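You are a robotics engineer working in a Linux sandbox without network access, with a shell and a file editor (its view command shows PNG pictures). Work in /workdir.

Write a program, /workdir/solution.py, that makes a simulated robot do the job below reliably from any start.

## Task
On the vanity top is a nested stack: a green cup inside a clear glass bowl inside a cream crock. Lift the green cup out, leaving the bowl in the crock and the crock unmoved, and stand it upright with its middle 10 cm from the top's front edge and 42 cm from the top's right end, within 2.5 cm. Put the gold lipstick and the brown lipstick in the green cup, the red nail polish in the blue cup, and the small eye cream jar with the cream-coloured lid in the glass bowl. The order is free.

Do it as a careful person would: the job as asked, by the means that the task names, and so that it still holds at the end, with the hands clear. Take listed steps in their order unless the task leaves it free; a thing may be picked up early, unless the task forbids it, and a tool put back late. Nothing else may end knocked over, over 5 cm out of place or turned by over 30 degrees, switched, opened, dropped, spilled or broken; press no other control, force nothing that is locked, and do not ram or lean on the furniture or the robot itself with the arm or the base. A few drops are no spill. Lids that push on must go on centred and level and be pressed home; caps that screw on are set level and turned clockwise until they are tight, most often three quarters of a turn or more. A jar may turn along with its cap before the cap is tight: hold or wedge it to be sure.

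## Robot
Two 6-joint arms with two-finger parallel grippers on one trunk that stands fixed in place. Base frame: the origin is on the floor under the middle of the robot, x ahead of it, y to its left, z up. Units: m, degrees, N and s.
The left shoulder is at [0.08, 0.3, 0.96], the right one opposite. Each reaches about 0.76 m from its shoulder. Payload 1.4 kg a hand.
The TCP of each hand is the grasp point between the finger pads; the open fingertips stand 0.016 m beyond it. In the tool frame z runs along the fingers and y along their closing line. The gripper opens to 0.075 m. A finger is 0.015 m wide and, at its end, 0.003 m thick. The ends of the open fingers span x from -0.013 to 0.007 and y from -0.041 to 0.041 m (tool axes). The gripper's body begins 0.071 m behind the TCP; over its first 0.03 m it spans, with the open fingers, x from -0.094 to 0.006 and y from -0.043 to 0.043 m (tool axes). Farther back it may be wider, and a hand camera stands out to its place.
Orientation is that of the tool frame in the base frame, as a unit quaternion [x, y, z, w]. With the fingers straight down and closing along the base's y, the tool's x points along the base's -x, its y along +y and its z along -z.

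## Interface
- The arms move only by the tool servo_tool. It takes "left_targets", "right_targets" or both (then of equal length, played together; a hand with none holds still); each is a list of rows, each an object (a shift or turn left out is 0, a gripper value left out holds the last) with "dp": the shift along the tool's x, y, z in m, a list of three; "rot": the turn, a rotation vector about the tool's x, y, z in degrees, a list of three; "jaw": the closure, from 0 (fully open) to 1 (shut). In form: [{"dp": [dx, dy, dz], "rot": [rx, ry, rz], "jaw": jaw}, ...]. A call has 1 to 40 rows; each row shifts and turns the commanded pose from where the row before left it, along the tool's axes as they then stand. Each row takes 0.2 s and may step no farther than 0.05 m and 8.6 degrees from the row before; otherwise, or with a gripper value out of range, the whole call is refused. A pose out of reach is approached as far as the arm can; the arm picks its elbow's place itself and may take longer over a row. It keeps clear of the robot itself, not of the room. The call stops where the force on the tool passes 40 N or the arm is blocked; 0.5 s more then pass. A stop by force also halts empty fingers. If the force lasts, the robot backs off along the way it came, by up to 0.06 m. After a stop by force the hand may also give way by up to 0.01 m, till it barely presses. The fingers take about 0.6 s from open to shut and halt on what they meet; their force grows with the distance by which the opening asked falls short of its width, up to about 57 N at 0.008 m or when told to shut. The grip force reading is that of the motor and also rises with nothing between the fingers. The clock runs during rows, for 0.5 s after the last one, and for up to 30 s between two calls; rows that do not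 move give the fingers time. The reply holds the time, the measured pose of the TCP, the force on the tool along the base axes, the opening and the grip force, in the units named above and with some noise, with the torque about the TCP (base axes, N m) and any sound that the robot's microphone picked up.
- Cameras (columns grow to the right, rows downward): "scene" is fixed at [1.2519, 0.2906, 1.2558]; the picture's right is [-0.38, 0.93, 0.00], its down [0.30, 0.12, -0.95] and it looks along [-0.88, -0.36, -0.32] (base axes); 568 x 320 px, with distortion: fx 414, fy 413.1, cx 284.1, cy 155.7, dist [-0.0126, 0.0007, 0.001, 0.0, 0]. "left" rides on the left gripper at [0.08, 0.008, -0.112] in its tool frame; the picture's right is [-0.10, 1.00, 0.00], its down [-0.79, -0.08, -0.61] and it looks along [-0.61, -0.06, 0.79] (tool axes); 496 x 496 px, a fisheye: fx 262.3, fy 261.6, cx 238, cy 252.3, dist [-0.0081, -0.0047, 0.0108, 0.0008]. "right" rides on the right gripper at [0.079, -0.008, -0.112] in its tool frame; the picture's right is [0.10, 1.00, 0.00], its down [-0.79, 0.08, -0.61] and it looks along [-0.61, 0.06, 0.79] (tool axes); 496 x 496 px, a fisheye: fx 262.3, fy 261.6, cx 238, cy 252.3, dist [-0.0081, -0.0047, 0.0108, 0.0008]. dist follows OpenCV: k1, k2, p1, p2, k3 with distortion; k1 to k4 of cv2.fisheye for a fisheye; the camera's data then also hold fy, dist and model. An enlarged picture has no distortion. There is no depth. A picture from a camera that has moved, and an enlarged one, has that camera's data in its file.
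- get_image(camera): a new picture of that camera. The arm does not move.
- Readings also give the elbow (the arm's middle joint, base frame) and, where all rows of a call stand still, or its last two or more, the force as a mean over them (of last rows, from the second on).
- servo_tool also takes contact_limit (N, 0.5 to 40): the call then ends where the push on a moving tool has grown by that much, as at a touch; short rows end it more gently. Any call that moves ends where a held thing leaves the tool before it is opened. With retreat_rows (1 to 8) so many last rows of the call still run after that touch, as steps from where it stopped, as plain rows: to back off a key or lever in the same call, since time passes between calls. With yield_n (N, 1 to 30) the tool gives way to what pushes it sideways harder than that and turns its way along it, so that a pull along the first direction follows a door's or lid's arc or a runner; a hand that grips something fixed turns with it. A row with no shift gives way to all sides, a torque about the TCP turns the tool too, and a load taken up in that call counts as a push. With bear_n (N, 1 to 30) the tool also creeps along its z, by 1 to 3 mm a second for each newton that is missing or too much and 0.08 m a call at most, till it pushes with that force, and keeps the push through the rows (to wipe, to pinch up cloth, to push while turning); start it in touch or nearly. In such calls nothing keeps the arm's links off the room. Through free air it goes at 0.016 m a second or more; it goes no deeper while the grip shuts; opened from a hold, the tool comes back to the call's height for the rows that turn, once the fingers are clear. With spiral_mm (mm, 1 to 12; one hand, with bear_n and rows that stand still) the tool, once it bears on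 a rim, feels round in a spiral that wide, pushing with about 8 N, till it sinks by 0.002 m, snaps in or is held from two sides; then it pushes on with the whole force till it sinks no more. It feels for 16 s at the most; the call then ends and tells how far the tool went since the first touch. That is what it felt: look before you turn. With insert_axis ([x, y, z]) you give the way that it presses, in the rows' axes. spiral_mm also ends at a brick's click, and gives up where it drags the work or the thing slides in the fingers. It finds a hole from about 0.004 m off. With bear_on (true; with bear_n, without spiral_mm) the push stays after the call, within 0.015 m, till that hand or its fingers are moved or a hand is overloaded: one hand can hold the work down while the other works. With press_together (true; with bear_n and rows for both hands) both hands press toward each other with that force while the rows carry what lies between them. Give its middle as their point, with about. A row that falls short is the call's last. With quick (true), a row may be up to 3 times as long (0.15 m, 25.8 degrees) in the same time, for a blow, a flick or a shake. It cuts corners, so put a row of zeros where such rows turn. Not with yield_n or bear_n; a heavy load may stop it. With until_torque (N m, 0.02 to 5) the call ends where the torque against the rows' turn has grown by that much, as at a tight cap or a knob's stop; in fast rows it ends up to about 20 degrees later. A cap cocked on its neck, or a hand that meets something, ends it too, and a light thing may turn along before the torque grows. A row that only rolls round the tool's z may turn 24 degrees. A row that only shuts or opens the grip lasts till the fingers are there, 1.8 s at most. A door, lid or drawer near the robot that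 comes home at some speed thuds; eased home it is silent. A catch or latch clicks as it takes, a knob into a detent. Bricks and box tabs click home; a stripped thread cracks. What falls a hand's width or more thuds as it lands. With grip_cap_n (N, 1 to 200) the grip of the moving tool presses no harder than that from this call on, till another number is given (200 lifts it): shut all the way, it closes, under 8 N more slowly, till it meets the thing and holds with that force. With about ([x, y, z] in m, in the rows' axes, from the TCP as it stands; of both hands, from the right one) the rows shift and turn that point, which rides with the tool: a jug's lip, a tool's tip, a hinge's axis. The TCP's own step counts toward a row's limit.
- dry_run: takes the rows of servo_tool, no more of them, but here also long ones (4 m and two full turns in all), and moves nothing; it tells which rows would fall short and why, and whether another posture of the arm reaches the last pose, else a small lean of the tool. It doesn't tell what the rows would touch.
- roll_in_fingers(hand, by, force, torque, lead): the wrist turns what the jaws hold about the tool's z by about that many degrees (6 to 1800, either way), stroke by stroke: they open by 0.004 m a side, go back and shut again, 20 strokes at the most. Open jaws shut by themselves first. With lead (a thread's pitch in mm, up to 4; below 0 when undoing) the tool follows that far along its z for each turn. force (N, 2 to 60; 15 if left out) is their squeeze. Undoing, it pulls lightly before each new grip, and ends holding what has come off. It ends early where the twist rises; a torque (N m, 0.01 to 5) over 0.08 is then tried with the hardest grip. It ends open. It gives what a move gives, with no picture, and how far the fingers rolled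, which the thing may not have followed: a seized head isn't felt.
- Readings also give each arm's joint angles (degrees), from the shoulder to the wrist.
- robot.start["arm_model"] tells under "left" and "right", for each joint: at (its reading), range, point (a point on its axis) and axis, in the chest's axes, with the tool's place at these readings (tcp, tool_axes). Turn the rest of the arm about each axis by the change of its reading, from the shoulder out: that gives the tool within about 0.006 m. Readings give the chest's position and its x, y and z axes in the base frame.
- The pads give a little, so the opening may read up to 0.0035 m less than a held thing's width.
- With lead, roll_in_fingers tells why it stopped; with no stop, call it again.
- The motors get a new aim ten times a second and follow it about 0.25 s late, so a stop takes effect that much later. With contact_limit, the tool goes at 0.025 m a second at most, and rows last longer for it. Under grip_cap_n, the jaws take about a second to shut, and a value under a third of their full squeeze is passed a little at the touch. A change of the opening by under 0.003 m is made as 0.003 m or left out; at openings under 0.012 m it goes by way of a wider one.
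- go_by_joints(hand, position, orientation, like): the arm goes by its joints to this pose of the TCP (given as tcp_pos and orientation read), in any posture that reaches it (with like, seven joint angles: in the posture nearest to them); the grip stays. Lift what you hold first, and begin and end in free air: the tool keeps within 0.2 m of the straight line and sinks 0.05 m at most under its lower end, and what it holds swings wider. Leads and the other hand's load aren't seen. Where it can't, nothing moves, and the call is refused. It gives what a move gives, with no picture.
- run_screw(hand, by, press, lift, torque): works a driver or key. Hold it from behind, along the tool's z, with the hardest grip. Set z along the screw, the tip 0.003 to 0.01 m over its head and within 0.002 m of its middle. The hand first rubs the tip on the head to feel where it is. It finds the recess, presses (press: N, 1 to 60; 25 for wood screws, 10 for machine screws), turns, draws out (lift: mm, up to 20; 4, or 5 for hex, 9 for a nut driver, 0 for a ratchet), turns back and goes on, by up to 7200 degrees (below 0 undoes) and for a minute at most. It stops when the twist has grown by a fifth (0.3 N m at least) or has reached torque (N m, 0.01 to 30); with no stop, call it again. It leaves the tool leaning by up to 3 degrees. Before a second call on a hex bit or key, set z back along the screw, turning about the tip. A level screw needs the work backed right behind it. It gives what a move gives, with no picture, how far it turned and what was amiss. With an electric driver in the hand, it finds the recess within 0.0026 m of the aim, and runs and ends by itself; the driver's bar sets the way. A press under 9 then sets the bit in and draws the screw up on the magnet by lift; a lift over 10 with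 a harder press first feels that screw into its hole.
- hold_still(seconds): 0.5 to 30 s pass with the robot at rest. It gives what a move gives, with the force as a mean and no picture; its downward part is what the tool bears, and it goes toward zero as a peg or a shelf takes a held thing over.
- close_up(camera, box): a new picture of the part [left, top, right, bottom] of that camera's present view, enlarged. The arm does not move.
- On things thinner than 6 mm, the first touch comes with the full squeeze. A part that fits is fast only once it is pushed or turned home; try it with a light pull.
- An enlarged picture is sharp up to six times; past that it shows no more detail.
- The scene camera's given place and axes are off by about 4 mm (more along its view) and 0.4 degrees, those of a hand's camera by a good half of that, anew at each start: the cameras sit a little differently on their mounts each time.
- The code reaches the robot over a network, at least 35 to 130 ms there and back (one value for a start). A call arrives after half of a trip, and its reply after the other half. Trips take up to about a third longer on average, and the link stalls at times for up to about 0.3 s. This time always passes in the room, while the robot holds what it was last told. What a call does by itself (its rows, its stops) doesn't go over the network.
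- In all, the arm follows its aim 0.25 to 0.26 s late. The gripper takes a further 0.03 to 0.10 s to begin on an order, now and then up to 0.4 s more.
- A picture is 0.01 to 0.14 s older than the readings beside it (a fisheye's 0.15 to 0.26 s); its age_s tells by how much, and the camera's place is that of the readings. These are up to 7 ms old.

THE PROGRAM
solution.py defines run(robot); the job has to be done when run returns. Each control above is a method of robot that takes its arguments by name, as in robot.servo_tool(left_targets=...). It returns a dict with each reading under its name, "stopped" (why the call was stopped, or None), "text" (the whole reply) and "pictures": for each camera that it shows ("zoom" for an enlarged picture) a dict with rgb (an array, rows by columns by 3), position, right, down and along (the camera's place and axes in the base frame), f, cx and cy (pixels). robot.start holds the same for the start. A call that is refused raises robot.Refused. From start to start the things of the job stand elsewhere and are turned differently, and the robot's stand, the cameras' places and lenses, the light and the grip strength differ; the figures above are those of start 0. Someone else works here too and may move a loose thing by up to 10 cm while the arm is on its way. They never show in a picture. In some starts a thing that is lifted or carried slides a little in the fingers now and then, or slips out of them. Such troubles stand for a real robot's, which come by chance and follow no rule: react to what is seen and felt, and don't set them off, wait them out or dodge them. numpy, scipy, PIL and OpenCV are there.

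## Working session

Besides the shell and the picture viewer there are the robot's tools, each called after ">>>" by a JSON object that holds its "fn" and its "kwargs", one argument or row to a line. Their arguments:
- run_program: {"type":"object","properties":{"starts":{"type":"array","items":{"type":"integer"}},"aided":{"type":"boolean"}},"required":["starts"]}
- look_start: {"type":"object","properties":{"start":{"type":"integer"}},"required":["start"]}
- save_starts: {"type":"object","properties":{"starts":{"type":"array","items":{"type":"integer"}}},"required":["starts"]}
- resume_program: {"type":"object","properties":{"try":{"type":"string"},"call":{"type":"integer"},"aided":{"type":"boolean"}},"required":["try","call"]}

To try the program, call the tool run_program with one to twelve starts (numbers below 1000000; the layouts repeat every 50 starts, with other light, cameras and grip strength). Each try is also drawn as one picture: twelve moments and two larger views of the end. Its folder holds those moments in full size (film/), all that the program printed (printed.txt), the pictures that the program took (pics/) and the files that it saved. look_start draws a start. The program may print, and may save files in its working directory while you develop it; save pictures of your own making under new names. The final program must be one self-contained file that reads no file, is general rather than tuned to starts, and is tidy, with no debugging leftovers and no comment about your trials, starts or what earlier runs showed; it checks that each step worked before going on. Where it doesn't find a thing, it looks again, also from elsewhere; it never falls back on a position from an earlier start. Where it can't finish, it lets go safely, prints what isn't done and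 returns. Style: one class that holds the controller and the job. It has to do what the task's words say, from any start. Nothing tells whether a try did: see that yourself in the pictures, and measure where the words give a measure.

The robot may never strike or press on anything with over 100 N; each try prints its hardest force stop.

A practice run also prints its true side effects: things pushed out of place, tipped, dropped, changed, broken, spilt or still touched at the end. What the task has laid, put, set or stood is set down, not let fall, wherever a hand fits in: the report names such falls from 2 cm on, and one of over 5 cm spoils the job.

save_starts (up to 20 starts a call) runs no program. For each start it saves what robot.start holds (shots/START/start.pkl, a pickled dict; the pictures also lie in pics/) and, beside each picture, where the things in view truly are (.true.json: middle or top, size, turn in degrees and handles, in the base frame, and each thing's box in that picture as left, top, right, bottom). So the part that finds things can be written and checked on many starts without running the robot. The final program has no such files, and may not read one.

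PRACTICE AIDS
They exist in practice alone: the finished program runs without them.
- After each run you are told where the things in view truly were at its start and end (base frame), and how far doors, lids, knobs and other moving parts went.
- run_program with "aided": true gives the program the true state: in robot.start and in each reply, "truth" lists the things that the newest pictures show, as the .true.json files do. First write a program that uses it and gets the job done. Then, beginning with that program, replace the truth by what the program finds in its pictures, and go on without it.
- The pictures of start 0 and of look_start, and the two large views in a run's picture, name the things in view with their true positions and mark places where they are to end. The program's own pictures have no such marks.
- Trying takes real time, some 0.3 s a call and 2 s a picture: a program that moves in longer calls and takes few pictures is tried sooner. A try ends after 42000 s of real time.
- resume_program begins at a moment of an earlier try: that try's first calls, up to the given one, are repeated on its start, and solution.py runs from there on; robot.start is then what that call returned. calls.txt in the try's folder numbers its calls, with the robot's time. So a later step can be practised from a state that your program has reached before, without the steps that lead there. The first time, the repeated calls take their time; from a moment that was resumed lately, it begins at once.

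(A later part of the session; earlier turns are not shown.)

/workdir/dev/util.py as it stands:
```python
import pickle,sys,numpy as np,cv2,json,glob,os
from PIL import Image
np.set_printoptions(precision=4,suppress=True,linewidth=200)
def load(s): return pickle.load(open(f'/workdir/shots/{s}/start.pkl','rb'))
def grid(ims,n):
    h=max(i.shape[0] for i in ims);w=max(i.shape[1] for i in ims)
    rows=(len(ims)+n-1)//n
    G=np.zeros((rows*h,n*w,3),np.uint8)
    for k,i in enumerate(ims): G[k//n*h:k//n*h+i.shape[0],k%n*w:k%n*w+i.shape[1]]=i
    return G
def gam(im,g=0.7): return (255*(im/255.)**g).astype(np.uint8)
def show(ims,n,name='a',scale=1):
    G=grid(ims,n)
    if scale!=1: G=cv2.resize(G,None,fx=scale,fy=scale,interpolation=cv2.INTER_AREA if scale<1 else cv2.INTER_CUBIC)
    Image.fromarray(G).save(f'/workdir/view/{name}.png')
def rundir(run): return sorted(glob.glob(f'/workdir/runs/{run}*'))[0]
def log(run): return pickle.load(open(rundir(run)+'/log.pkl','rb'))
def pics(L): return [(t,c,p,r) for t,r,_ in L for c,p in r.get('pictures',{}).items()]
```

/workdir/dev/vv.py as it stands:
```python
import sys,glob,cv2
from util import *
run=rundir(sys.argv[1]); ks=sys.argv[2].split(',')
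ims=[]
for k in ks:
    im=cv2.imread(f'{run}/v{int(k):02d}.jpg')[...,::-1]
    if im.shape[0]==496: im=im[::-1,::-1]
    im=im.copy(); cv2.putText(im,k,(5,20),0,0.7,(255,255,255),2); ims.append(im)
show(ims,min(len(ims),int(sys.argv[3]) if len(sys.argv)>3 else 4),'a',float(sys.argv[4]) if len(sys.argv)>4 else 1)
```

>>> {"fn": "run_program", "kwargs": {
  "starts": [118,160,134,151,111,112,114,115],
  "aided": true
}}

```text
start 118: the program ran to its end; ended at 435 s after 175 calls; force stops 0; side effects: none; picture: runs/025_start118/film.png
truly, at the start (base frame, m): tumbler middle [0.707, -0.028, 0.92], turned -135.0 degrees; right vanity top top [0.714, 0.007, 0.86], turned -135.0 degrees; eye cream jar middle [0.594, 0.057, 0.878], turned -135.0 degrees; glass blending bowl middle [0.707, -0.028, 0.892], turned -135.0 degrees; lipstick middle [0.636, 0.127, 0.893], turned -135.0 degrees; nail polish bottle middle [0.46, -0.049, 0.878], turned -135.0 degrees; rinse cup middle [0.567, -0.127, 0.908], turned -129.0 degrees; lipstick middle [0.516, 0.007, 0.893], turned -135.0 degrees; nail polish cap middle [0.46, -0.05, 0.913], turned -135.0 degrees; lipstick cap middle [0.636, 0.127, 0.91], turned -135.0 degrees; eye cream jar lid middle [0.594, 0.057, 0.893], turned -135.0 degrees; lipstick cap middle [0.516, 0.007, 0.91], turned -135.0 degrees; right vanity drawer middle [0.638, -0.034, 0.705], slid to 0.0 (shut 0.0, open 0.328); salt crock middle [0.707, -0.028, 0.898], turned -135.0 degrees; right tip-out tray middle [0.805, 0.348, 0.717], turned to -0.0 degrees (shut 0.0, open 40.0)
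truly, at the end (base frame, m): tumbler middle [0.739, 0.185, 0.908], turned -146.0 degrees; right vanity top top [0.714, 0.007, 0.86], turned -135.0 degrees; eye cream jar middle [0.701, -0.023, 0.897], turned -161.0 degrees; glass blending bowl middle [0.707, -0.028, 0.891], turned -135.0 degrees; rinse cup middle [0.562, -0.127, 0.908], turned -130.0 degrees; lipstick middle [0.741, 0.175, 0.926], turned -98.0 degrees; lipstick cap middle [0.72, 0.186, 0.943], turned -124.0 degrees; folded bath towel middle [0.461, -0.815, 1.064], turned -136.0 degrees; folded bath towel middle [0.457, -0.81, 1.161], turned -133.0 degrees
truly, parts that move: right vanity drawer slides from 0 (shut) to 328 (open) mm: 0 at the start, 0 to 0 on the way, 0 at the end; right tip-out tray turns from 0 (shut) to 40 (open) degrees: -0 at the start, -0 to -0 on the way, -0 at the end; room spray button slides from 0 (shut) to 3 (open) mm: -0 at the start, -0 to -0 on the way, -0 at the end; detangler spray button slides from 0 (shut) to 6 (open) mm: -0 at the start, -0 to -0 on the way, -0 at the end; curl mist spray button slides from 0 (shut) to 6 (open) mm: -0 at the start, -0 to -0 on the way, -0 at the end
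Mishap: the left arm stopped: stopped in row 6 (left hand): the held thing left the tool; the commanded pose is now the measured one.
Mishap: the left arm stopped: stopped in row 6 (left hand): the held thing left the tool; the commanded pose is now the measured one.

start 160: the program ran to its end; ended at 421 s after 171 calls; force stops 0; side effects: none; picture: runs/025_start160/film.png
truly, at the start (base frame, m): tumbler middle [0.707, -0.028, 0.92], turned -135.0 degrees; right vanity top top [0.714, 0.007, 0.86], turned -135.0 degrees; eye cream jar middle [0.594, 0.057, 0.878], turned -135.0 degrees; glass blending bowl middle [0.707, -0.028, 0.892], turned -135.0 degrees; lipstick middle [0.636, 0.127, 0.893], turned -135.0 degrees; nail polish bottle middle [0.46, -0.049, 0.878], turned -135.0 degrees; rinse cup middle [0.571, -0.141, 0.908], turned -171.0 degrees; lipstick middle [0.516, 0.007, 0.893], turned -135.0 degrees; nail polish cap middle [0.46, -0.05, 0.913], turned -135.0 degrees; lipstick cap middle [0.636, 0.127, 0.91], turned -135.0 degrees; eye cream jar lid middle [0.594, 0.057, 0.893], turned -135.0 degrees; lipstick cap middle [0.516, 0.007, 0.91], turned -135.0 degrees; right vanity drawer middle [0.638, -0.034, 0.705], slid to 0.0 (shut 0.0, open 0.328); salt crock middle [0.707, -0.028, 0.898], turned -135.0 degrees; right tip-out tray middle [0.805, 0.348, 0.717], turned to -0.0 degrees (shut 0.0, open 40.0)
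truly, at the end (base frame, m): tumbler middle [0.733, 0.186, 0.908], turned -118.0 degrees; right vanity top top [0.714, 0.007, 0.86], turned -135.0 degrees; eye cream jar middle [0.705, -0.027, 0.897], turned -163.0 degrees; glass blending bowl middle [0.707, -0.028, 0.891], turned -135.0 degrees; rinse cup middle [0.571, -0.141, 0.908], turned -170.0 degrees; folded bath towel middle [0.461, -0.815, 1.064], turned -136.0 degrees; folded bath towel middle [0.457, -0.81, 1.161], turned -133.0 degrees; lipstick cap middle [0.725, 0.201, 0.942], turned -113.0 degrees
truly, parts that move: right vanity drawer slides from 0 (shut) to 328 (open) mm: 0 at the start, 0 to 0 on the way, 0 at the end; right tip-out tray turns from 0 (shut) to 40 (open) degrees: -0 at the start, -0 to -0 on the way, -0 at the end; room spray button slides from 0 (shut) to 3 (open) mm: -0 at the start, -0 to -0 on the way, -0 at the end; detangler spray button slides from 0 (shut) to 6 (open) mm: -0 at the start, -0 to -0 on the way, -0 at the end; curl mist spray button slides from 0 (shut) to 6 (open) mm: -0 at the start, -0 to -0 on the way, -0 at the end
Mishap: something is in the way of the left hand.

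start 134: the program ran to its end; ended at 344 s after 145 calls; force stops 0; side effects: none; picture: runs/025_start134/film.png
truly, at the start (base frame, m): tumbler middle [0.672, -0.064, 0.92], turned -135.0 degrees; right vanity top top [0.679, -0.028, 0.86], turned -135.0 degrees; eye cream jar middle [0.559, 0.021, 0.878], turned -135.0 degrees; glass blending bowl middle [0.672, -0.064, 0.892], turned -135.0 degrees; lipstick middle [0.601, 0.092, 0.893], turned -135.0 degrees; nail polish bottle middle [0.424, -0.085, 0.878], turned -135.0 degrees; rinse cup middle [0.518, -0.177, 0.908], turned -172.0 degrees; lipstick middle [0.481, -0.028, 0.893], turned -135.0 degrees; nail polish cap middle [0.424, -0.085, 0.913], turned -135.0 degrees; lipstick cap middle [0.481, -0.028, 0.91], turned -135.0 degrees; lipstick cap middle [0.601, 0.092, 0.91], turned -135.0 degrees; eye cream jar lid middle [0.559, 0.021, 0.893], turned -135.0 degrees; right vanity drawer middle [0.603, -0.069, 0.705], slid to 0.0 (shut 0.0, open 0.328); salt crock middle [0.672, -0.064, 0.898], turned -135.0 degrees; right tip-out tray middle [0.769, 0.313, 0.717], turned to -0.0 degrees (shut 0.0, open 40.0); room spray middle [0.819, -0.284, 0.981], turned -175.0 degrees
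truly, at the end (base frame, m): tumbler middle [0.698, 0.153, 0.908], turned -129.0 degrees; right vanity top top [0.679, -0.028, 0.86], turned -135.0 degrees; eye cream jar middle [0.671, -0.064, 0.898], turned -158.0 degrees; glass blending bowl middle [0.672, -0.064, 0.891], turned -135.0 degrees; rinse cup middle [0.518, -0.177, 0.908], turned -172.0 degrees; nail polish cap middle [0.511, -0.185, 0.917], turned -142.0 degrees; lipstick cap middle [0.68, 0.16, 0.94], turned -127.0 degrees; lipstick cap middle [0.69, 0.142, 0.94], turned -110.0 degrees
truly, parts that move: right vanity drawer slides from 0 (shut) to 328 (open) mm: 0 at the start, 0 to 0 on the way, 0 at the end; right tip-out tray turns from 0 (shut) to 40 (open) degrees: -0 at the start, -0 to -0 on the way, -0 at the end; room spray button slides from 0 (shut) to 3 (open) mm: -0 at the start, -0 to -0 on the way, -0 at the end; curl mist spray button slides from 0 (shut) to 6 (open) mm: -0 at the start, -0 to -0 on the way, -0 at the end; detangler spray button slides from 0 (shut) to 6 (open) mm: -0 at the start, -0 to -0 on the way, -0 at the end

start 151: the program ran to its end; ended at 346 s after 143 calls; force stops 0; side effects: none; picture: runs/025_start151/film.png
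truly, at the start (base frame, m): tumbler middle [0.672, -0.064, 0.92], turned -135.0 degrees; right vanity top top [0.679, -0.028, 0.86], turned -135.0 degrees; eye cream jar middle [0.559, 0.021, 0.878], turned -135.0 degrees; glass blending bowl middle [0.672, -0.064, 0.892], turned -135.0 degrees; lipstick middle [0.601, 0.092, 0.893], turned -135.0 degrees; nail polish bottle middle [0.424, -0.085, 0.878], turned -135.0 degrees; rinse cup middle [0.523, -0.183, 0.908], turned 101.0 degrees; lipstick middle [0.481, -0.028, 0.893], turned -135.0 degrees; nail polish cap middle [0.424, -0.085, 0.913], turned -135.0 degrees; lipstick cap middle [0.481, -0.028, 0.91], turned -135.0 degrees; lipstick cap middle [0.601, 0.092, 0.91], turned -135.0 degrees; eye cream jar lid middle [0.559, 0.021, 0.893], turned -135.0 degrees; right vanity drawer middle [0.603, -0.069, 0.705], slid to 0.0 (shut 0.0, open 0.328); salt crock middle [0.672, -0.064, 0.898], turned -135.0 degrees; right tip-out tray middle [0.769, 0.313, 0.717], turned to -0.0 degrees (shut 0.0, open 40.0); room spray middle [0.819, -0.284, 0.981], turned -175.0 degrees
truly, at the end (base frame, m): tumbler middle [0.702, 0.149, 0.908], turned -128.0 degrees; right vanity top top [0.679, -0.028, 0.86], turned -135.0 degrees; eye cream jar middle [0.669, -0.063, 0.897], turned -164.0 degrees; glass blending bowl middle [0.671, -0.064, 0.892], turned -135.0 degrees; rinse cup middle [0.523, -0.183, 0.908], turned 101.0 degrees; lipstick cap middle [0.692, 0.165, 0.942], turned -106.0 degrees
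truly, parts that move: right vanity drawer slides from 0 (shut) to 328 (open) mm: 0 at the start, 0 to 0 on the way, 0 at the end; right tip-out tray turns from 0 (shut) to 40 (open) degrees: -0 at the start, -0 to -0 on the way, -0 at the end; room spray button slides from 0 (shut) to 3 (open) mm: -0 at the start, -0 to -0 on the way, -0 at the end; detangler spray button slides from 0 (shut) to 6 (open) mm: -0 at the start, -0 to -0 on the way, -0 at the end; curl mist spray button slides from 0 (shut) to 6 (open) mm: -0 at the start, -0 to -0 on the way, -0 at the end

start 111: the program ran to its end; ended at 377 s after 152 calls; force stops 0; side effects: none; picture: runs/025_start111/film.png
truly, at the start (base frame, m): tumbler middle [0.636, -0.099, 0.92], turned -135.0 degrees; right vanity top top [0.643, -0.064, 0.86], turned -135.0 degrees; eye cream jar middle [0.523, -0.014, 0.878], turned -135.0 degrees; glass blending bowl middle [0.636, -0.099, 0.892], turned -135.0 degrees; lipstick middle [0.566, 0.057, 0.893], turned -135.0 degrees; nail polish bottle middle [0.389, -0.12, 0.878], turned -135.0 degrees; rinse cup middle [0.472, -0.204, 0.908], turned 82.0 degrees; lipstick middle [0.445, -0.064, 0.893], turned -135.0 degrees; nail polish cap middle [0.389, -0.12, 0.913], turned -135.0 degrees; lipstick cap middle [0.445, -0.064, 0.91], turned -135.0 degrees; lipstick cap middle [0.566, 0.057, 0.91], turned -135.0 degrees; eye cream jar lid middle [0.523, -0.014, 0.893], turned -135.0 degrees; right vanity drawer middle [0.568, -0.105, 0.705], slid to 0.0 (shut 0.0, open 0.328); right tip-out tray middle [0.734, 0.277, 0.717], turned to -0.0 degrees (shut 0.0, open 40.0); salt crock middle [0.636, -0.099, 0.898], turned -135.0 degrees
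truly, at the end (base frame, m): tumbler middle [0.663, 0.116, 0.908], turned -92.0 degrees; right vanity top top [0.643, -0.064, 0.86], turned -135.0 degrees; eye cream jar middle [0.634, -0.1, 0.9], turned -162.0 degrees; glass blending bowl middle [0.636, -0.099, 0.891], turned -135.0 degrees; rinse cup middle [0.472, -0.204, 0.908], turned 82.0 degrees; lipstick middle [0.667, 0.113, 0.925], turned -108.0 degrees; lipstick cap middle [0.644, 0.123, 0.942], turned -128.0 degrees; eye cream jar lid middle [0.631, -0.102, 0.914], turned -162.0 degrees; room spray button middle [0.783, -0.32, 1.114], slid to -0.0 (shut 0.0, open 0.003); salt crock middle [0.636, -0.099, 0.898], turned -135.0 degrees; lipstick cap middle [0.664, 0.114, 0.942], turned -108.0 degrees; room spray middle [0.783, -0.32, 0.981], turned -175.0 degrees
truly, parts that move: right vanity drawer slides from 0 (shut) to 328 (open) mm: 0 at the start, 0 to 0 on the way, 0 at the end; right tip-out tray turns from 0 (shut) to 40 (open) degrees: -0 at the start, -0 to -0 on the way, -0 at the end; detangler spray button slides from 0 (shut) to 6 (open) mm: -0 at the start, -0 to -0 on the way, -0 at the end; room spray button slides from 0 (shut) to 3 (open) mm: -0 at the start, -0 to -0 on the way, -0 at the end; curl mist spray button slides from 0 (shut) to 6 (open) mm: -0 at the start, -0 to -0 on the way, -0 at the end

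start 112: the program ran to its end; ended at 337 s after 136 calls; force stops 0; side effects: none; picture: runs/025_start112/film.png
truly, at the start (base frame, m): tumbler middle [0.636, -0.099, 0.92], turned -135.0 degrees; right vanity top top [0.643, -0.064, 0.86], turned -135.0 degrees; eye cream jar middle [0.523, -0.014, 0.878], turned -135.0 degrees; glass blending bowl middle [0.636, -0.099, 0.892], turned -135.0 degrees; lipstick middle [0.566, 0.057, 0.893], turned -135.0 degrees; nail polish bottle middle [0.389, -0.12, 0.878], turned -135.0 degrees; rinse cup middle [0.477, -0.22, 0.908], turned -20.0 degrees; lipstick middle [0.445, -0.064, 0.893], turned -135.0 degrees; nail polish cap middle [0.389, -0.12, 0.913], turned -135.0 degrees; lipstick cap middle [0.445, -0.064, 0.91], turned -135.0 degrees; lipstick cap middle [0.566, 0.057, 0.91], turned -135.0 degrees; eye cream jar lid middle [0.523, -0.014, 0.893], turned -135.0 degrees; right vanity drawer middle [0.568, -0.105, 0.705], slid to 0.0 (shut 0.0, open 0.328); right tip-out tray middle [0.734, 0.277, 0.717], turned to -0.0 degrees (shut 0.0, open 40.0); salt crock middle [0.636, -0.099, 0.898], turned -135.0 degrees
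truly, at the end (base frame, m): tumbler middle [0.663, 0.116, 0.908], turned -96.0 degrees; right vanity top top [0.643, -0.064, 0.86], turned -135.0 degrees; eye cream jar middle [0.633, -0.101, 0.9], turned -145.0 degrees; glass blending bowl middle [0.636, -0.099, 0.891], turned -135.0 degrees; rinse cup middle [0.477, -0.22, 0.908], turned -21.0 degrees; lipstick cap middle [0.645, 0.124, 0.942], turned -127.0 degrees; eye cream jar lid middle [0.633, -0.102, 0.915], turned -145.0 degrees; room spray button middle [0.783, -0.32, 1.114], slid to -0.0 (shut 0.0, open 0.003); salt crock middle [0.636, -0.099, 0.898], turned -135.0 degrees; lipstick cap middle [0.657, 0.104, 0.938], turned -107.0 degrees; room spray middle [0.783, -0.32, 0.981], turned -175.0 degrees
truly, parts that move: right vanity drawer slides from 0 (shut) to 328 (open) mm: 0 at the start, 0 to 0 on the way, 0 at the end; right tip-out tray turns from 0 (shut) to 40 (open) degrees: -0 at the start, -0 to -0 on the way, -0 at the end; detangler spray button slides from 0 (shut) to 6 (open) mm: -0 at the start, -0 to -0 on the way, -0 at the end; room spray button slides from 0 (shut) to 3 (open) mm: -0 at the start, -0 to -0 on the way, -0 at the end; curl mist spray button slides from 0 (shut) to 6 (open) mm: -0 at the start, -0 to -0 on the way, -0 at the end

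start 114: the program ran to its end; ended at 339 s after 137 calls; force stops 0; side effects: none; picture: runs/025_start114/film.png
truly, at the start (base frame, m): tumbler middle [0.636, -0.099, 0.92], turned -135.0 degrees; right vanity top top [0.643, -0.064, 0.86], turned -135.0 degrees; eye cream jar middle [0.523, -0.014, 0.878], turned -135.0 degrees; glass blending bowl middle [0.636, -0.099, 0.892], turned -135.0 degrees; lipstick middle [0.566, 0.057, 0.893], turned -135.0 degrees; nail polish bottle middle [0.389, -0.12, 0.878], turned -135.0 degrees; rinse cup middle [0.48, -0.21, 0.908], turned 117.0 degrees; lipstick middle [0.445, -0.064, 0.893], turned -135.0 degrees; nail polish cap middle [0.389, -0.12, 0.913], turned -135.0 degrees; lipstick cap middle [0.445, -0.064, 0.91], turned -135.0 degrees; lipstick cap middle [0.566, 0.057, 0.91], turned -135.0 degrees; eye cream jar lid middle [0.523, -0.014, 0.893], turned -135.0 degrees; right vanity drawer middle [0.568, -0.105, 0.705], slid to 0.0 (shut 0.0, open 0.328); right tip-out tray middle [0.734, 0.277, 0.717], turned to -0.0 degrees (shut 0.0, open 40.0); salt crock middle [0.636, -0.099, 0.898], turned -135.0 degrees
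truly, at the end (base frame, m): tumbler middle [0.663, 0.118, 0.908], turned -102.0 degrees; right vanity top top [0.643, -0.064, 0.86], turned -135.0 degrees; eye cream jar middle [0.635, -0.099, 0.895], turned -164.0 degrees; glass blending bowl middle [0.636, -0.099, 0.892], turned -135.0 degrees; rinse cup middle [0.48, -0.21, 0.908], turned 117.0 degrees; lipstick cap middle [0.653, 0.133, 0.941], turned -108.0 degrees; eye cream jar lid middle [0.636, -0.101, 0.91], turned -164.0 degrees; salt crock middle [0.636, -0.099, 0.898], turned -135.0 degrees; room spray button middle [0.783, -0.32, 1.114], slid to -0.0 (shut 0.0, open 0.003)
truly, parts that move: right vanity drawer slides from 0 (shut) to 328 (open) mm: 0 at the start, 0 to 0 on the way, 0 at the end; right tip-out tray turns from 0 (shut) to 40 (open) degrees: -0 at the start, -0 to -0 on the way, -0 at the end; detangler spray button slides from 0 (shut) to 6 (open) mm: -0 at the start, -0 to -0 on the way, -0 at the end; room spray button slides from 0 (shut) to 3 (open) mm: -0 at the start, -0 to -0 on the way, -0 at the end; curl mist spray button slides from 0 (shut) to 6 (open) mm: -0 at the start, -0 to -0 on the way, -0 at the end

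start 115: the program ran to its end; ended at 374 s after 146 calls; force stops 0; side effects: none; picture: runs/025_start115/film.png
truly, at the start (base frame, m): tumbler middle [0.636, -0.099, 0.92], turned -135.0 degrees; right vanity top top [0.643, -0.064, 0.86], turned -135.0 degrees; eye cream jar middle [0.523, -0.014, 0.878], turned -135.0 degrees; lipstick middle [0.566, 0.057, 0.893], turned -135.0 degrees; nail polish bottle middle [0.389, -0.12, 0.878], turned -135.0 degrees; rinse cup middle [0.503, -0.187, 0.908], turned -137.0 degrees; lipstick middle [0.445, -0.064, 0.893], turned -135.0 degrees; nail polish cap middle [0.389, -0.12, 0.913], turned -135.0 degrees; lipstick cap middle [0.445, -0.064, 0.91], turned -135.0 degrees; lipstick cap middle [0.566, 0.057, 0.91], turned -135.0 degrees; salt crock middle [0.636, -0.099, 0.898], turned -135.0 degrees; eye cream jar lid middle [0.523, -0.014, 0.893], turned -135.0 degrees; right vanity drawer middle [0.568, -0.105, 0.705], slid to 0.0 (shut 0.0, open 0.328); right tip-out tray middle [0.734, 0.277, 0.717], turned to -0.0 degrees (shut 0.0, open 40.0); room spray middle [0.783, -0.32, 0.981], turned -175.0 degrees; detangler spray middle [0.82, -0.257, 0.974], turned -110.0 degrees
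truly, at the end (base frame, m): tumbler middle [0.663, 0.116, 0.908], turned -103.0 degrees; right vanity top top [0.643, -0.064, 0.86], turned -135.0 degrees; eye cream jar middle [0.631, -0.101, 0.898], turned -163.0 degrees; glass blending bowl middle [0.636, -0.099, 0.892], turned -135.0 degrees; lipstick middle [0.664, 0.107, 0.922], turned -130.0 degrees; rinse cup middle [0.497, -0.188, 0.908], turned -136.0 degrees; eye cream jar lid middle [0.627, -0.103, 0.912], turned -163.0 degrees; lipstick cap middle [0.651, 0.13, 0.941], turned -109.0 degrees; salt crock middle [0.636, -0.099, 0.898], turned -135.0 degrees; room spray button middle [0.783, -0.32, 1.114], slid to -0.0 (shut 0.0, open 0.003); room spray middle [0.783, -0.32, 0.981], turned -175.0 degrees
truly, parts that move: right vanity drawer slides from 0 (shut) to 328 (open) mm: 0 at the start, 0 to 0 on the way, 0 at the end; right tip-out tray turns from 0 (shut) to 40 (open) degrees: -0 at the start, -0 to -0 on the way, -0 at the end; room spray button slides from 0 (shut) to 3 (open) mm: -0 at the start, -0 to -0 on the way, -0 at the end; detangler spray button slides from 0 (shut) to 6 (open) mm: -0 at the start, -0 to -0 on the way, -0 at the end; curl mist spray button slides from 0 (shut) to 6 (open) mm: -0 at the start, -0 to -0 on the way, -0 at the end
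Mishap: the green cup is not where it was.
```

```bash
cd /workdir/dev; python sm.py 025; grep -h "green cup', \[" ../runs/025_*/log.txt | grep "^look" | sed 's/.*jump//' | tr '\n' ' ' | cut -c1-1500
```

```text
== 025_start111 152 calls
 cup-goal 74:-4,1/4 75:-3,1/4 77:-1,3
  {'salt crocck': [0, 0], 'rinse cupup': [0, 0]} tilts {'eye r': (11, 0.877), 'lips0': (11, 0.891), 'naile': (0, 0.864), 'lips1': (1, 0.881)}
  believed cup-goal [[-26.0, -217.0], [4.0, 6.0], [3.0, 1.0], [3.0, -1.0], [2.0, 2.0]] goal err [-3. -3.]
    DOUBT ['nail polish']
  plans 
== 025_start112 136 calls
 cup-goal 51:-5,0/3 54:-2,2/5 56:-3,1/4 57:0,3 58:-1,3
  {'salt crocck': [0, 0], 'rinse cupup': [0, 0]} tilts {'eye r': (3, 0.88), 'lips0': (27, 0.887), 'naile': (0, 0.864), 'lips1': (1, 0.885)}
  believed cup-goal [[4.0, 3.0], [2.0, -0.0], [5.0, 0.0], [1.0, 2.0]] goal err [-6. -2.]
    DOUBT ['brown lipstick']
  plans 
== 025_start114 137 calls
 cup-goal 59:-6,6/2 60:-2,5/4 62:-1,5
  {'salt crocck': [0, 0], 'rinse cupup': [0, 0]} tilts {'eye r': (7, 0.874), 'lips0': (18, 0.889), 'naile': (0, 0.864), 'lips1': (1, 0.88)}
  believed cup-goal [[3.0, 3.0], [2.0, 1.0], [3.0, -1.0], [1.0, 4.0]] goal err [5. 0.]
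  plans 
== 025_start115 146 calls
 cup-goal 66:-2,4/4 68:-2,3/4 69:-1,3
  {'salt crocck': [0, 0], 'rinse cupup': [-6, -1]} tilts {'eye r': (19, 0.874), 'lips0': (20, 0.89), 'naile': (0, 0.864), 'lips1': (1, 0.881)}
  believed cup-goal [[-24.0, -215.0], [2.0, 1.0], [3.0, 2.0], [2.0, 1.0], [2.0, 2.0]] goal err [-1. -7.]
    look 12 call 43 right  FAIL crock:0.9/0.99 green:0.4/0.61 blue :0.1/0.92 gold :0.2/0.85 jar:0.2/0.96 ('green cup', [632.2, -110.9]) jump [0.0, 0.0, 0.0]
    look 13 call 43 right ROUGH FAIL crock:0.9/0.99 green:0.4/0.61 blue :0.1/0.92 gold :0.2/0.85 jar:0.2/0.96 ('green cup', [632.2, -110.9]) jump [0.0, 0.0, 0.0]
    look 14 call 43 right ROUGH FAIL crock:0.9/0.99 green:0.4/0.61 blue :0.1/0.92 gold :0.2/0.85 jar:0.2/0.96 ('green cup', [632.2, -110.9]) jump [-0.1, -0.2, -0.3]
    MISHAP pick call 43 the green cup is not where it was
    account 1 [] missing ['green cup'] 0.0 s
  plans 
== 025_start118 175 calls
 cup-goal 93:0,2/4 94:1,2/4 95:2,2/4 96:4,1
  {'salt crocck': [0, 0], 'rinse cupup': [-5, 0]} tilts {'eye r': (14, 0.873), 'lips0': (25, 0.889), 'naile': (0, 0.864), 'lips1': (2, 0.878)}
  believed cup-goal [[-28.0, -215.0], [-25.0, -218.0], [6.0, -0.0], [7.0, -1.0], [8.0, 0.0], [5.0, 1.0]] goal err [-6. -0.]
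       !! 51 stopped in row 6 (left hand): the held thing left the tool; the commanded pose is now the measured one ['time: 140.3', 'stopped in row 6 (left hand): the held th
    MISHAP pick call 51 the left arm stopped: stopped in row 6 (left hand): the held thing left the tool; the commanded pose is now the measured one
    account 1 [] missing ['green cup'] 0.1 s
       !! 69 stopped in row 6 (left hand): the held thing left the tool; the commanded pose is now the measured one ['time: 186.5', 'stopped in row 6 (left hand): the held th
    MISHAP pick call 69 the left arm stopped: stopped in row 6 (left hand): the held thing left the tool; the commanded pose is now the measured one
    account 1 [] missing ['green cup'] 0.3 s
  plans 
== 025_start134 145 calls
 cup-goal 64:-8,4/3 66:-6,5/3 67:-4,4/4 68:-5,4/3 69:-2,4
  {'salt crocck': [0, 0], 'rinse cupup': [0, 0]} tilts {'eye r': (4, 0.878), 'lips0': (28, 0.889), 'naile': (0, 0.864), 'lips1': (1, 0.881)}
  believed cup-goal [[2.0, 4.0], [2.0, 2.0], [4.0, 3.0], [1.0, 3.0]] goal err [-3.  1.]
  plans 
== 025_start151 143 calls
 cup-goal 62:-4,1/3 64:-2,3/4 65:0,0/4 67:1,0 112:2,0
  {'salt crocck': [0, 0], 'rinse cupup': [0, 0]} tilts {'eye r': (12, 0.874), 'lips0': (17, 0.891), 'naile': (0, 0.864), 'lips1': (1, 0.881)}
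  believed cup-goal [[4.0, -1.0], [2.0, -1.0], [7.0, -1.0], [3.0, 1.0]] goal err [-1. -4.]
    account 1 [('blue cup', [520.2, -189.5, 860.0], 0, None, [1.0, 1.0]), ('nail polish', [423.4, -91.3, 860.0], 0, None, [0.58, 0.93]), ('gold lipstick', [599.8, 86.1, 860.0
  plans 
== 025_start160 171 calls
 cup-goal 65:-232,-259/3 66:-231,-258/4 68:-229,-257 81:-234,-254/2 92:-7,3/2 93:-5,3/3 94:-4,3/3 96:-2,2
  {'salt crocck': [0, 0], 'rinse cupup': [0, 0]} tilts {'eye r': (12, 0.874), 'lips0': (23, 0.891), 'naile': (0, 0.864), 'lips1': (1, 0.884)}
  believed cup-goal [[-27.0, -215.0], [-231.0, -259.0], [1.0, 0.0], [4.0, 0.0], [3.0, -1.0], [1.0, 2.0]] goal err [-2.  1.]
    MISHAP pick call 45 something is in the way of the left hand
    PLAN none green cup
  plans 
 [3.3, 3.2, -0.3]  [0.3, 0.9, -0.2]  [-1.4, -2.8, 2.0]  [-0.0, -0.6, -1.1]  [-0.1, -0.6, 1.6]  [0.8, 1.2, 1.0]  [2.5, 1.9, 1.0]  [0.4, 0.5, 0.4]  [-1.3, -1.5, 0.0]  [0.0, -0.6, -0.6]  [-0.3, -1.1, 0.8]  [-0.2, -0.6, 0.1]  [0.8, 2.0, -1.7]  [-0.7, -0.6, -1.5]  [-0.7, -1.5, -0.5]  [0.1, -0.6, -0.1]  [-0.2, -0.8, -0.7]  [0.1, -0.8, 0.2]  [1.5, 2.6, 3.1]  [0.0, 0.0, 0.0]  [0.0, 0.0, 0.0]  [-0.1, -0.2, -0.3]  [0.8, 7.1, 2.0]  [0.7, 0.5, 0.7]  [-1.1, -1.8, 1.3]  [-0.4, -0.7, -0.9]  [-0.6, 0.6, 0.8]  [0.2, -0.5, -0.1]  [2.4, 0.8, -5.0]  [1.0, -0.3, -0.4]  [-0.3, -0.1, -0.7]  [0.4, -0.4, 0.7]  [0.6, 1.3, 2.7]  [0.3, -0.3, 0.9]  [-0.5, -2.3, 1.6]  [-0.2, -1.4, -1.4]  [-0.4, -2.8, 2.8]  [0.3, 0.0, 1.1]  [1.3, -0.7, -2.5]  [0.6, -0.8, -0.5]  [-0.2, -0.7, 0.1]  [-0.2, -1.7, 0.3]  [-1.0, -3.6, 1.5]  [0.2, -0.1, 1.3]  [0.6, -1.7, -3.9]  [0.3, -0.5, -0.4]  [-0.7, -1.9, -0.2]  [-0.1, -1.3, -0.5]  [-0.9, -2.1, 0.2]  [-0.2, -1.3, -0.3]  [-0.5, -0.4, -7.5]  [0.1, 0.2, -1.0]  [0.8, 0.6, 1.8]  [0.1, 0.5, 0.7]  [1.1, -1.4, -1.8]  [0.2,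 0.2, -0.2]  [-0.2, -1.6, -0.1]  [0.1, -1.0, -0.2]  [-0.1, -2.0, 0.5]  [-0.2, -1.4, 1.0] 
```

```bash
cd /workdir/dev; sed -n '/PLAN green/,/MISHAP/p' ../runs/025_start160/log.txt | head -24 | cut -c1-230; echo; grep -v "^  drive\|^ settle\|^  jaws" ../runs/025_start115/log.txt | grep -B8 -A6 MISHAP | cut -c1-230
```

```text
PLAN green cup left 26.9 [66.     0.077 -0.     0.    10.   ] 0.7 [ 0.     0.     0.    -0.003  0.   ] 1.1 s
  drive 36 r err(tool) [-0.9, 0.8, 1.0] dq [-47.4, -40.8, 41.3, -9.6, -2.0, 88.5] eq [0.12, 0.2, -0.07, -0.16, -0.13, 0.0] load 0.0 F [2.1, 0.5, 1.8]
  jaws 37 0.075 -> 0.0749 0.0
  drive 38 l err(tool) [6.2, -1.0, 0.5] dq [49.0, 59.7, -37.7, -57.4, 13.8, 11.9] eq [0.07, 0.0, 0.72, 0.01, -0.2, -0.12] load 0.0 F [-2.8, 0.7, 0.2]
look 11 call 39 left  ok crock:1.0/0.95 green:0.5/0.97 blue :0.5/0.74 jar:0.3/0.98 ('green cup', [705.4, -32.6]) jump [-0.5, -0.4, -7.5]
  drive 40 l err(tool) [0.1, -2.0, 0.3] dq [-0.5, 10.1, -19.3, 8.5, -0.0, 0.3] eq [0.19, 0.39, -0.77, 0.48, 0.14, -0.05] load 0.0 F [-7.0, 3.0, -0.5]
look 12 call 41 left  ok crock:1.0/0.97 green:0.4/0.91 blue :0.1/0.92 ('green cup', [705.9, -32.5]) jump [0.1, 0.2, -1.0]
  drive 42 l err(tool) [-1.5, 0.6, -0.4] dq [0.0, 0.0, 0.0, -0.0, 0.7, 0.0] eq [-0.0, 0.15, -0.59, 0.42, 0.18, -0.1] load 0.0 F [-9.2, 5.1, -1.3]
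 settle 1 [-1.5, 0.5, -0.4] [ 0.4 -0.4  0.7]
  drive 43 l err(tool) [2.7, 0.5, -0.3] dq [-0.5, 12.7, -20.6, 5.0, -1.1, -0.4] eq [0.03, -1.3, 2.82, -1.05, 0.21, -0.18] load 0.0 F [-4.5, 1.6, 1.6]
  drive 44 l err(tool) [-2.0, -0.5, -0.2] dq [0.0, 0.0, 0.0, -0.6, -0.1, 0.0] eq [0.05, 0.02, -0.19, -0.16, 0.08, 0.01] load 0.0 F [0.5, -1.4, 0.5]
  drive 45 l err(tool) [17.6, 1.0, 5.7] dq [0.0, 0.0, 0.0, 0.5, 0.1, 0.0] eq [-0.01, -0.17, 3.24, -1.51, 0.31, -0.01] load 0.0 F [2.9, -2.4, -1.2]
MISHAP pick call 45 something is in the way of the left hand
PLAN green cup right 6.1 [66.     0.077 -0.     0.    10.   ] 1.0 [ 0.     0.     0.    -0.003  0.   ] 1.1 s
  drive 49 l err(tool) [-0.9, -0.9, 0.4] dq [-43.5, -48.1, 60.1, 0.6, 9.8, 95.3] eq [0.37, 0.12, -0.12, -0.07, 0.39, 0.27] load 0.0 F [2.0, -0.1, 1.2]
  jaws 50 0.075 -> 0.0749 0.0
  drive 51 r err(tool) [1.6, -0.8, 1.0] dq [44.2, 53.1, -25.9, -62.1, 14.5, 11.8] eq [-0.11, 0.35, -0.63, 0.82, -0.2, -0.14] load 0.0 F [-1.7, -0.2, 0.7]
look 14 call 52 right  ok crock:0.8/0.97 green:0.5/0.96 blue :0.2/0.97 gold :0.5/1.00 jar:0.7/0.91 ('green cup', [705.8, -30.7]) jump [0.8, 0.6, 1.8]
  drive 53 r err(tool) [1.7, -0.1, 0.4] dq [-0.5, 6.4, -9.1, 2.4, 0.1, -0.1] eq [0.03, -0.0, 0.36, -0.3, 0.12, 0.04] load 0.0 F [-7.3, -2.9, -0.9]
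look 15 call 54 right  ok crock:1.0/0.99 green:0.4/0.63 gold :0.5/1.00 jar:0.3/1.00 ('green cup', [705.8, -30.3]) jump [0.1, 0.5, 0.7]
 settle 0 [1.6, 0.1, 0.2] [-0.  -0.  -0.1]
  drive 55 r err(tool) [0.3, 0.0, 1.0] dq [-0.5, 7.7, -12.5, 4.8, -0.5, -0.2] eq [0.03, 0.24, -0.2, -0.16, 0.2, 0.05] load 0.0 F [-8.0, -3.1, -1.2]
 settle 0 [0.3, 0.0, 1.0] [ 0.  -0.1 -0.2]
  jaws 56 0.0 -> 0.0694 22.7

   truth [('nail poli', [0.493, -0.187, 0.882], 0), ('rinse cup', [0.497, -0.188, 0.908], 0)]
  within nail polish [-1.5, -0.9, 4.0] [-13.8, 0.4, 68.6]
MAP {'crock': [632.3, -111.1], 'green': [631.6, -110.9], 'blue ': [490.2, -200.2], 'nail ': [495.5, -199.2], 'gold ': [561.7, 48.1], 'brown': [439.1, -74.0], 'jar': [518.6, -22.8]} goal [658.0, 105.6]
PLAN green cup right 5.1 [74.     0.077  0.     0.     0.   ] 3.5 [15.     0.     0.    -0.003  0.   ] 1.8 s
look 11 call 41 right  ok crock:1.0/0.97 green:0.4/1.00 blue :0.3/0.86 gold :0.4/0.97 jar:0.3/0.99 ('green cup', [632.2, -110.9]) jump [1.5, 2.6, 3.1]
look 12 call 43 right  FAIL crock:0.9/0.99 green:0.4/0.61 blue :0.1/0.92 gold :0.2/0.85 jar:0.2/0.96 ('green cup', [632.2, -110.9]) jump [0.0, 0.0, 0.0]
look 13 call 43 right ROUGH FAIL crock:0.9/0.99 green:0.4/0.61 blue :0.1/0.92 gold :0.2/0.85 jar:0.2/0.96 ('green cup', [632.2, -110.9]) jump [0.0, 0.0, 0.0]
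look 14 call 43 right ROUGH FAIL crock:0.9/0.99 green:0.4/0.61 blue :0.1/0.92 gold :0.2/0.85 jar:0.2/0.96 ('green cup', [632.2, -110.9]) jump [-0.1, -0.2, -0.3]
MISHAP pick call 43 the green cup is not where it was
look 15 call 46 right  ok crock:1.0/0.97 gold :0.6/1.00 brown:0.5/0.91 jar:0.5/0.91  jump [-1.4, -1.6, 0.2]
account 1 [] missing ['green cup'] 0.0 s
look 16 call 48 scene  ok crock:1.0/0.89 blue :1.0/1.00 gold :0.7/0.98 brown:1.0/1.00 jar:0.5/0.97 
account 2 [('green cup', [634.6, -109.0, 872.4], 2, None, [1.32, 0.92])] missing [] 1.3 s
MAP {'crock': [632.4, -110.5], 'green': [634.6, -109.0], 'blue ': [490.9, -198.4], 'nail ': [489.3, -199.9], 'gold ': [561.5, 48.5], 'brown': [438.9, -73.9], 'jar': [518.1, -22.9]} goal [658.3, 106.2]
PLAN green cup left 7.6 [66.     0.077  2.     0.    10.   ] 0.5 [ 0.     0.     0.    -0.003  0.   ] 2.1 s
```

```bash
cd /workdir/dev; sed -n '/PLAN green/,/PLAN gold/p' ../runs/025_start118/log.txt | cut -c1-200 | head -90; python vv.py 025_start115 11,12 2 1.3
```

```text
PLAN green cup left 10.4 [66.     0.077  0.     0.    10.   ] 0.6 [ 0.     0.     0.    -0.003  0.   ] 1.0 s
  drive 41 r err(tool) [-0.7, -1.0, 1.4] dq [-48.5, -40.0, 40.4, -9.5, -2.3, 94.1] eq [-0.34, 0.26, -0.01, -0.22, -0.46, -0.38] load 0.0 F [1.4, -0.6, 2.3]
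  jaws 42 0.075 -> 0.075 0.1
  drive 43 l err(tool) [2.3, -0.9, 0.8] dq [50.3, 59.7, -36.3, -58.5, 14.9, 12.5] eq [0.08, 0.1, 0.33, -0.38, 0.04, 0.18] load 0.0 F [-8.9, 5.9, -1.6]
look 11 call 44 left  ok crock:0.8/0.73 green:0.5/0.95 blue :0.3/0.84 jar:0.2/0.62 ('green cup', [701.4, -35.5]) jump [2.4, 0.8, -5.0]
  drive 45 l err(tool) [0.1, -0.9, -0.4] dq [-0.3, 7.3, -13.0, 5.7, -0.0, 0.1] eq [0.11, -0.25, 0.61, -0.56, 0.11, -0.12] load 0.0 F [-8.2, 3.5, -1.1]
look 12 call 46 left  ok crock:1.0/0.97 green:0.4/0.96 ('green cup', [701.5, -34.0]) jump [1.0, -0.3, -0.4]
  drive 47 l err(tool) [-0.8, -0.2, -0.4] dq [0.0, 0.0, 0.0, 0.2, 0.7, 0.0] eq [0.04, 0.03, -0.28, 0.28, 0.1, -0.01] load 0.0 F [-2.8, 0.8, 0.6]
 settle 1 [-0.8, -0.2, 0.1] [ 0.2 -0.4  0.6]
  drive 48 l err(tool) [-0.6, -1.0, 0.4] dq [-0.6, 10.8, -18.9, 8.3, -1.2, -0.1] eq [0.09, 0.18, -0.26, -0.13, 0.14, 0.13] load 0.0 F [-8.7, 4.3, -0.3]
 settle 0 [-0.6, -1.0, 0.4] [-0.2 -0.2  0.1]
  jaws 49 0.0 -> 0.0692 21.9
  drive 50 l err(tool) [30.1, -2.2, 7.0] dq [0.1, -6.6, 8.0, -6.5, 0.7, -0.6] eq [0.15, 1.33, 1.07, 1.45, -0.29, 0.04] load 2.68 F [4.2, -1.9, -3.1]
   !! 51 stopped in row 6 (left hand): the held thing left the tool; the commanded pose is now the measured one ['time: 140.3', 'stopped in row 6 (left hand): the held thing left the tool; the command
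MISHAP pick call 51 the left arm stopped: stopped in row 6 (left hand): the held thing left the tool; the commanded pose is now the measured one
  drive 52 l err(tool) [0.6, -0.6, 0.4] dq [-0.0, -0.0, -0.0, -0.0, -0.0, -0.0] eq [0.02, 0.08, 0.01, -0.11, -0.09, 0.0] load 0.0 F [-7.6, 3.5, -1.4]
  drive 54 l err(tool) [-1.0, 1.4, -1.8] dq [-5.4, -18.5, -4.4, 61.1, -25.8, -105.3] eq [0.16, -0.39, 0.35, -0.28, 0.28, -0.09] load 0.0 F [-3.0, -0.4, -2.2]
  jaws 55 0.075 -> 0.0748 0.1
look 13 call 56 left  ok crock:1.0/0.76 blue :1.0/0.87 gold :0.3/1.00 brown:0.8/0.85 jar:0.7/0.86  jump [3.3, 1.0, -1.9]
   truth [('tumbler', [0.706, -0.028, 0.925], 1)]
account 1 [] missing ['green cup'] 0.1 s
  drive 57 l err(tool) [-0.6, 0.3, 0.1] dq [-43.7, -51.7, 64.8, -6.4, 11.2, 94.4] eq [-0.18, 0.04, -0.04, -0.1, -0.28, -0.1] load 0.0 F [2.4, 0.7, 2.9]
look 14 call 58 scene  ok crock:1.0/0.83 blue :0.8/0.91 gold :0.7/0.80 brown:0.9/0.98 jar:0.5/0.93 
account 2 [('green cup', [701.0, -31.4, 877.2], 1, None, [1.27, 0.97])] missing [] 1.2 s
MAP {'crock': [700.9, -32.8], 'green': [701.0, -31.4], 'blue ': [553.3, -132.5], 'nail ': [554.0, -132.0], 'gold ': [629.9, 125.3], 'brown': [507.3, 2.9], 'jar': [586.4, 53.7]} goal [728.9, 183.2]
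PLAN green cup left 10.2 [66.     0.077  1.     0.    10.   ] 0.6 [ 0.     0.     0.    -0.003  0.   ] 1.4 s
  jaws 59 0.075 -> 0.0748 0.1
  drive 60 l err(tool) [3.8, 0.1, 0.1] dq [50.1, 58.8, -35.2, -59.1, 15.2, 11.2] eq [-0.11, -0.17, 0.85, -0.4, -0.47, -0.01] load 0.0 F [-3.2, 2.0, -0.3]
look 15 call 61 left  ok crock:0.8/0.93 green:0.5/0.96 blue :0.4/0.68 jar:0.2/0.78 ('green cup', [702.7, -33.3]) jump [-0.3, -0.1, -0.7]
   truth [('tumbler', [0.706, -0.028, 0.924], 1), ('glass ble', [0.707, -0.028, 0.891], 0)]
  drive 62 l err(tool) [-0.8, -1.0, 0.9] dq [-0.4, 9.0, -15.0, 6.1, 0.1, 0.2] eq [0.07, 0.64, -1.44, 0.97, 0.0, -0.05] load 0.0 F [-3.4, 1.1, 0.1]
look 16 call 63 left  ok crock:0.8/0.95 green:0.4/0.91 ('green cup', [701.7, -32.0]) jump [0.4, -0.4, 0.7]
  drive 64 l err(tool) [1.8, 1.0, 0.6] dq [0.0, 0.0, 0.0, 0.7, 0.6, 0.0] eq [0.02, 0.08, 0.17, -0.09, 0.41, -0.2] load 0.0 F [1.9, -0.5, 0.8]
  drive 65 l err(tool) [-0.1, -0.3, 0.0] dq [0.0, 0.0, 0.0, -0.4, -0.3, 0.0] eq [-0.04, -0.01, 0.0, -0.0, -0.29, -0.0] load 0.0 F [1.1, -0.2, 1.6]
 settle 2 [0.4, -0.3, 2.4] [0.5 0.1 0.2]
  drive 66 l err(tool) [0.5, -0.5, -1.4] dq [-0.5, 9.7, -16.7, 6.7, -0.8, 0.0] eq [0.06, -1.63, 3.5, -2.26, 0.01, -0.11] load 0.0 F [-8.2, 4.7, -0.9]
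 settle 0 [0.5, -0.5, -1.4] [-0.1 -0.4 -0.1]
  jaws 67 0.0 -> 0.0686 21.3
  drive 68 l err(tool) [28.5, -0.1, 8.2] dq [0.1, -5.0, 5.8, -5.7, 0.4, -0.6] eq [-0.06, 2.29, -1.12, 2.77, -0.21, 0.24] load 2.78 F [8.3, -5.0, -1.8]
   !! 69 stopped in row 6 (left hand): the held thing left the tool; the commanded pose is now the measured one ['time: 186.5', 'stopped in row 6 (left hand): the held thing left the tool; the command
MISHAP pick call 69 the left arm stopped: stopped in row 6 (left hand): the held thing left the tool; the commanded pose is now the measured one
  drive 70 l err(tool) [4.9, -1.9, 1.4] dq [-0.0, -0.0, -0.0, -0.0, -0.0, -0.0] eq [0.22, 0.34, 0.2, -0.18, 0.29, -0.11] load 0.0 F [-11.6, 7.1, -2.9]
  drive 72 l err(tool) [-1.5, 2.2, -3.4] dq [-5.8, -18.3, -5.3, 60.3, -26.2, -104.4] eq [0.08, 0.01, -0.88, 0.58, -0.04, 0.03] load 0.0 F [3.5, -2.2, 1.8]
  jaws 73 0.075 -> 0.075 0.2
look 17 call 74 left  ok crock:1.0/0.77 blue :1.0/0.86 gold :0.3/1.00 brown:0.8/0.83 jar:0.7/0.74  jump [1.0, 0.5, -1.7]
   truth [('tumbler', [0.701, -0.024, 0.93], 15)]
account 1 [] missing ['green cup'] 0.3 s
  drive 75 l err(tool) [0.6, 0.6, 0.8] dq [-43.6, -51.5, 63.7, -5.8, 11.4, 94.0] eq [-0.13, 0.02, 0.2, -0.12, -0.14, -0.47] load 0.0 F [2.1, 0.8, 2.9]
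look 18 call 76 scene  ok crock:1.0/0.88 blue :0.8/0.81 gold :0.7/0.79 brown:0.9/0.92 jar:0.5/1.00 
account 2 [('green cup', [704.8, -35.0, 883.9], 15, None, [1.34, 0.92])] missing [] 1.4 s
MAP {'crock': [701.2, -32.7], 'green': [704.8, -35.0], 'blue ': [553.9, -131.7], 'nail ': [553.9, -131.4], 'gold ': [629.8, 125.1], 'brown': [507.3, 2.9], 'jar': [586.4, 53.5]} goal [729.4, 183.4]
PLAN green cup left 7.7 [70.     0.077 -8.     0.     0.   ] 0.9 [ 0.     0.     0.    -0.003  0.   ] 2.5 s
  jaws 77 0.075 -> 0.075 0.0
  drive 78 l err(tool) [2.5, -0.1, -0.6] dq [58.7, 60.6, -24.1, -85.1, 48.2, 24.8] eq [0.04, 0.01, 0.28, 0.01, -0.19, 0.11] load 0.0 F [-1.5, 0.9, 1.7]
look 19 call 79 left  ok crock:1.0/0.95 green:0.5/0.95 blue :0.3/1.00 gold :0.3/1.00 jar:0.4/0.99 ('green cup', [704.8, -34.9]) jump [0.6, 1.3, 2.7]
   truth [('tumbler', [0.701, -0.025, 0.93], 15)]
  drive 80 l err(tool) [1.3, -0.6, -1.1] dq [-1.7, 5.1, -8.3, 2.7, -1.5, -0.7] eq [0.12, -0.08, 0.26, -0.02, 0.01, 0.16] load 0.0 F [-5.4, 3.7, 0.5]
look 20 call 81 left  ok crock:1.0/0.97 green:0.4/0.82 blue :0.2/0.93 gold :0.2/0.95 jar:0.2/0.95 ('green cup', [705.2, -34.6]) jump [0.3, -0.3, 0.9]
  drive 82 l err(tool) [-1.1, -0.1, 0.2] dq [0.0, 0.0, 0.0, -0.3, 0.7, 0.0] eq [0.0, 0.02, -0.18, 0.05, 0.06, -0.29] load 0.0 F [-5.3, 4.0, 0.4]
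 settle 1 [-1.3, -0.1, -1.2] [-0.  -0.6  0.6]
  drive 83 l err(tool) [1.3, -0.9, -0.6] dq [-1.9, 5.6, -10.2, 4.9, -2.5, -0.2] eq [0.17, 0.16, -0.0, -0.24, 0.32, -0.03] load 0.0 F [-6.4, 4.6, 0.4]
 settle 0 [1.3, -0.9, -0.6] [ 0.  -0.1  0.1]
  jaws 84 0.0 -> 0.0696 20.6
  drive 85 l err(tool) [22.6, 3.7, 2.8] dq [-0.0, -2.0, -4.0, 6.0, 0.2, 0.4] eq [-0.02, 1.36, 0.44, 0.89, -0.08, 0.17] load 1.89 F [-1.2, 1.3, -3.4]
  drive 86 l err(tool) [0.7, 1.4, -0.5] dq [0.0, -2.0, -6.9, 6.2, 0.1, -0.2] eq [-0.04, -0.11, -0.02, 0.68, 0.0, -0.25] load 2.12 F [-2.8, 2.0, -3.7]
 settle 0 [0.7, 1.4, -0.5] [0.6 0.5 0. ]
look 21 call 87 left  ok crock:0.5/0.90  jump [-0.3, -0.5, -3.6]
   hold 1.0 pad [0.3, 77.4] pitch 72.0 y 0.7 centre [692.3, -27.9, 991.4] w 0.0694
   truth [('tumbler', [0.701, -0.024, 0.992], 14)]
 way 1.4 [ 0.     0.     0.    -0.003  0.   ]
  drive 88 l err(tool) [2.2, -0.9, -1.7] dq [-25.7, -11.0, 24.9, -7.5, -39.8, -14.6] eq [0.11, -0.33, 0.53, 0.29, 0.05, -0.29] load 2.25 F [-2.5, -0.1, -1.2]
look 22 call 89 left  ok crock:0.4/0.97  jump [-0.1, -1.5, 2.3]
   hold 0.9337045432781185 pad [0.4, 77.5] pitch 73.3 y 1.0 centre [726.9, 181.6, 940.0] w 0.0694
   truth [('tumbler', [0.733, 0.185, 0.94], 3)]
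 way 2.4 [ 0.     0.     0.    -0.003  0.   ]
 settle 0 [-1.5, -2.6, -2.2] [ 0.9  1.3 -0.4]
  drive 90 l err(tool) [-2.6, -1.5, -1.9] dq [-0.3, 1.3, 3.2, -6.1, -0.1, 0.7] eq [0.13, -0.41, -0.3, 1.08, -0.0, -0.11] load 2.37 F [0.2, -0.7, -0.7]
look 23 call 91 left  ok crock:0.4/0.80 gold :0.1/0.94  jump [-0.3, -0.8, 1.3]
   hold 0.951114428822233 pad [0.5, 77.5] pitch 73.6 y 1.1 centre [727.9, 181.6, 925.6] w 0.0694
   truth [('tumbler', [0.734, 0.184, 0.926], 4)]
  drive 92 l err(tool) [1.1, -0.6, -0.6] dq [0.0, 0.0, 0.0, 0.7, 0.7, 0.0] eq [0.04, -0.06, -0.03, 0.5, -0.02, 0.08] load 2.37 F [2.4, -0.9, -0.7]
 settle 1 [0.6, -0.6, -3.8] [0.4 1.3 0.3]
  drive 93 l err(tool) [-1.3, -1.0, -1.4] dq [-0.2, 1.3, 0.8, -3.5, -0.5, 0.0] eq [0.06, -0.33, 0.08, 0.43, -0.06, 0.07] load 2.41 F [-0.1, 1.1, -0.5]
 settle 0 [-1.3, -1.0, -1.4] [-0.1  0.2 -0.1]
  drive 94 l err(tool) [-3.9, -0.7, -1.5] dq [-0.1, 1.0, 0.6, -1.8, 0.1, -0.1] eq [0.01, -0.45, -0.02, 0.34, -0.17, -0.03] load 2.41 F [0.6, 0.4, 0.8]
  drive 95 l err(tool) [-1.9, -0.8, -0.2] dq [-0.0, 0.5, 0.0, -0.3, 0.2, 0.0] eq [0.07, -0.12, 0.14, -0.43, 0.02, -0.03] load 0.0 F [-7.8, 2.3, 1.1]
  jaws 96 0.075 -> 0.075 0.0
  drive 97 l err(tool) [1.1, 0.5, 0.7] dq [-0.1, -18.0, 13.0, 5.3, -0.1, -0.0] eq [0.0, 0.1, 0.38, -0.75, 0.16, 0.01] load 0.0 F [5.1, -1.2, 0.3]
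  drive 98 l err(tool) [1.2, -1.1, 2.5] dq [6.3, 9.4, -60.3, 64.3, -9.7, -85.3] eq [-0.05, 0.17, 0.32, -0.5, 0.05, 0.18] load 0.0 F [0.4, 0.2, -0.7]
look 24 call 99 left  ok crock:0.9/0.64 green:0.6/0.97 blue :0.3/0.99 gold :0.3/1.00 brown:1.0/1.00 jar:0.5/0.80  jump [-0.5, 3.2, 0.3]
```

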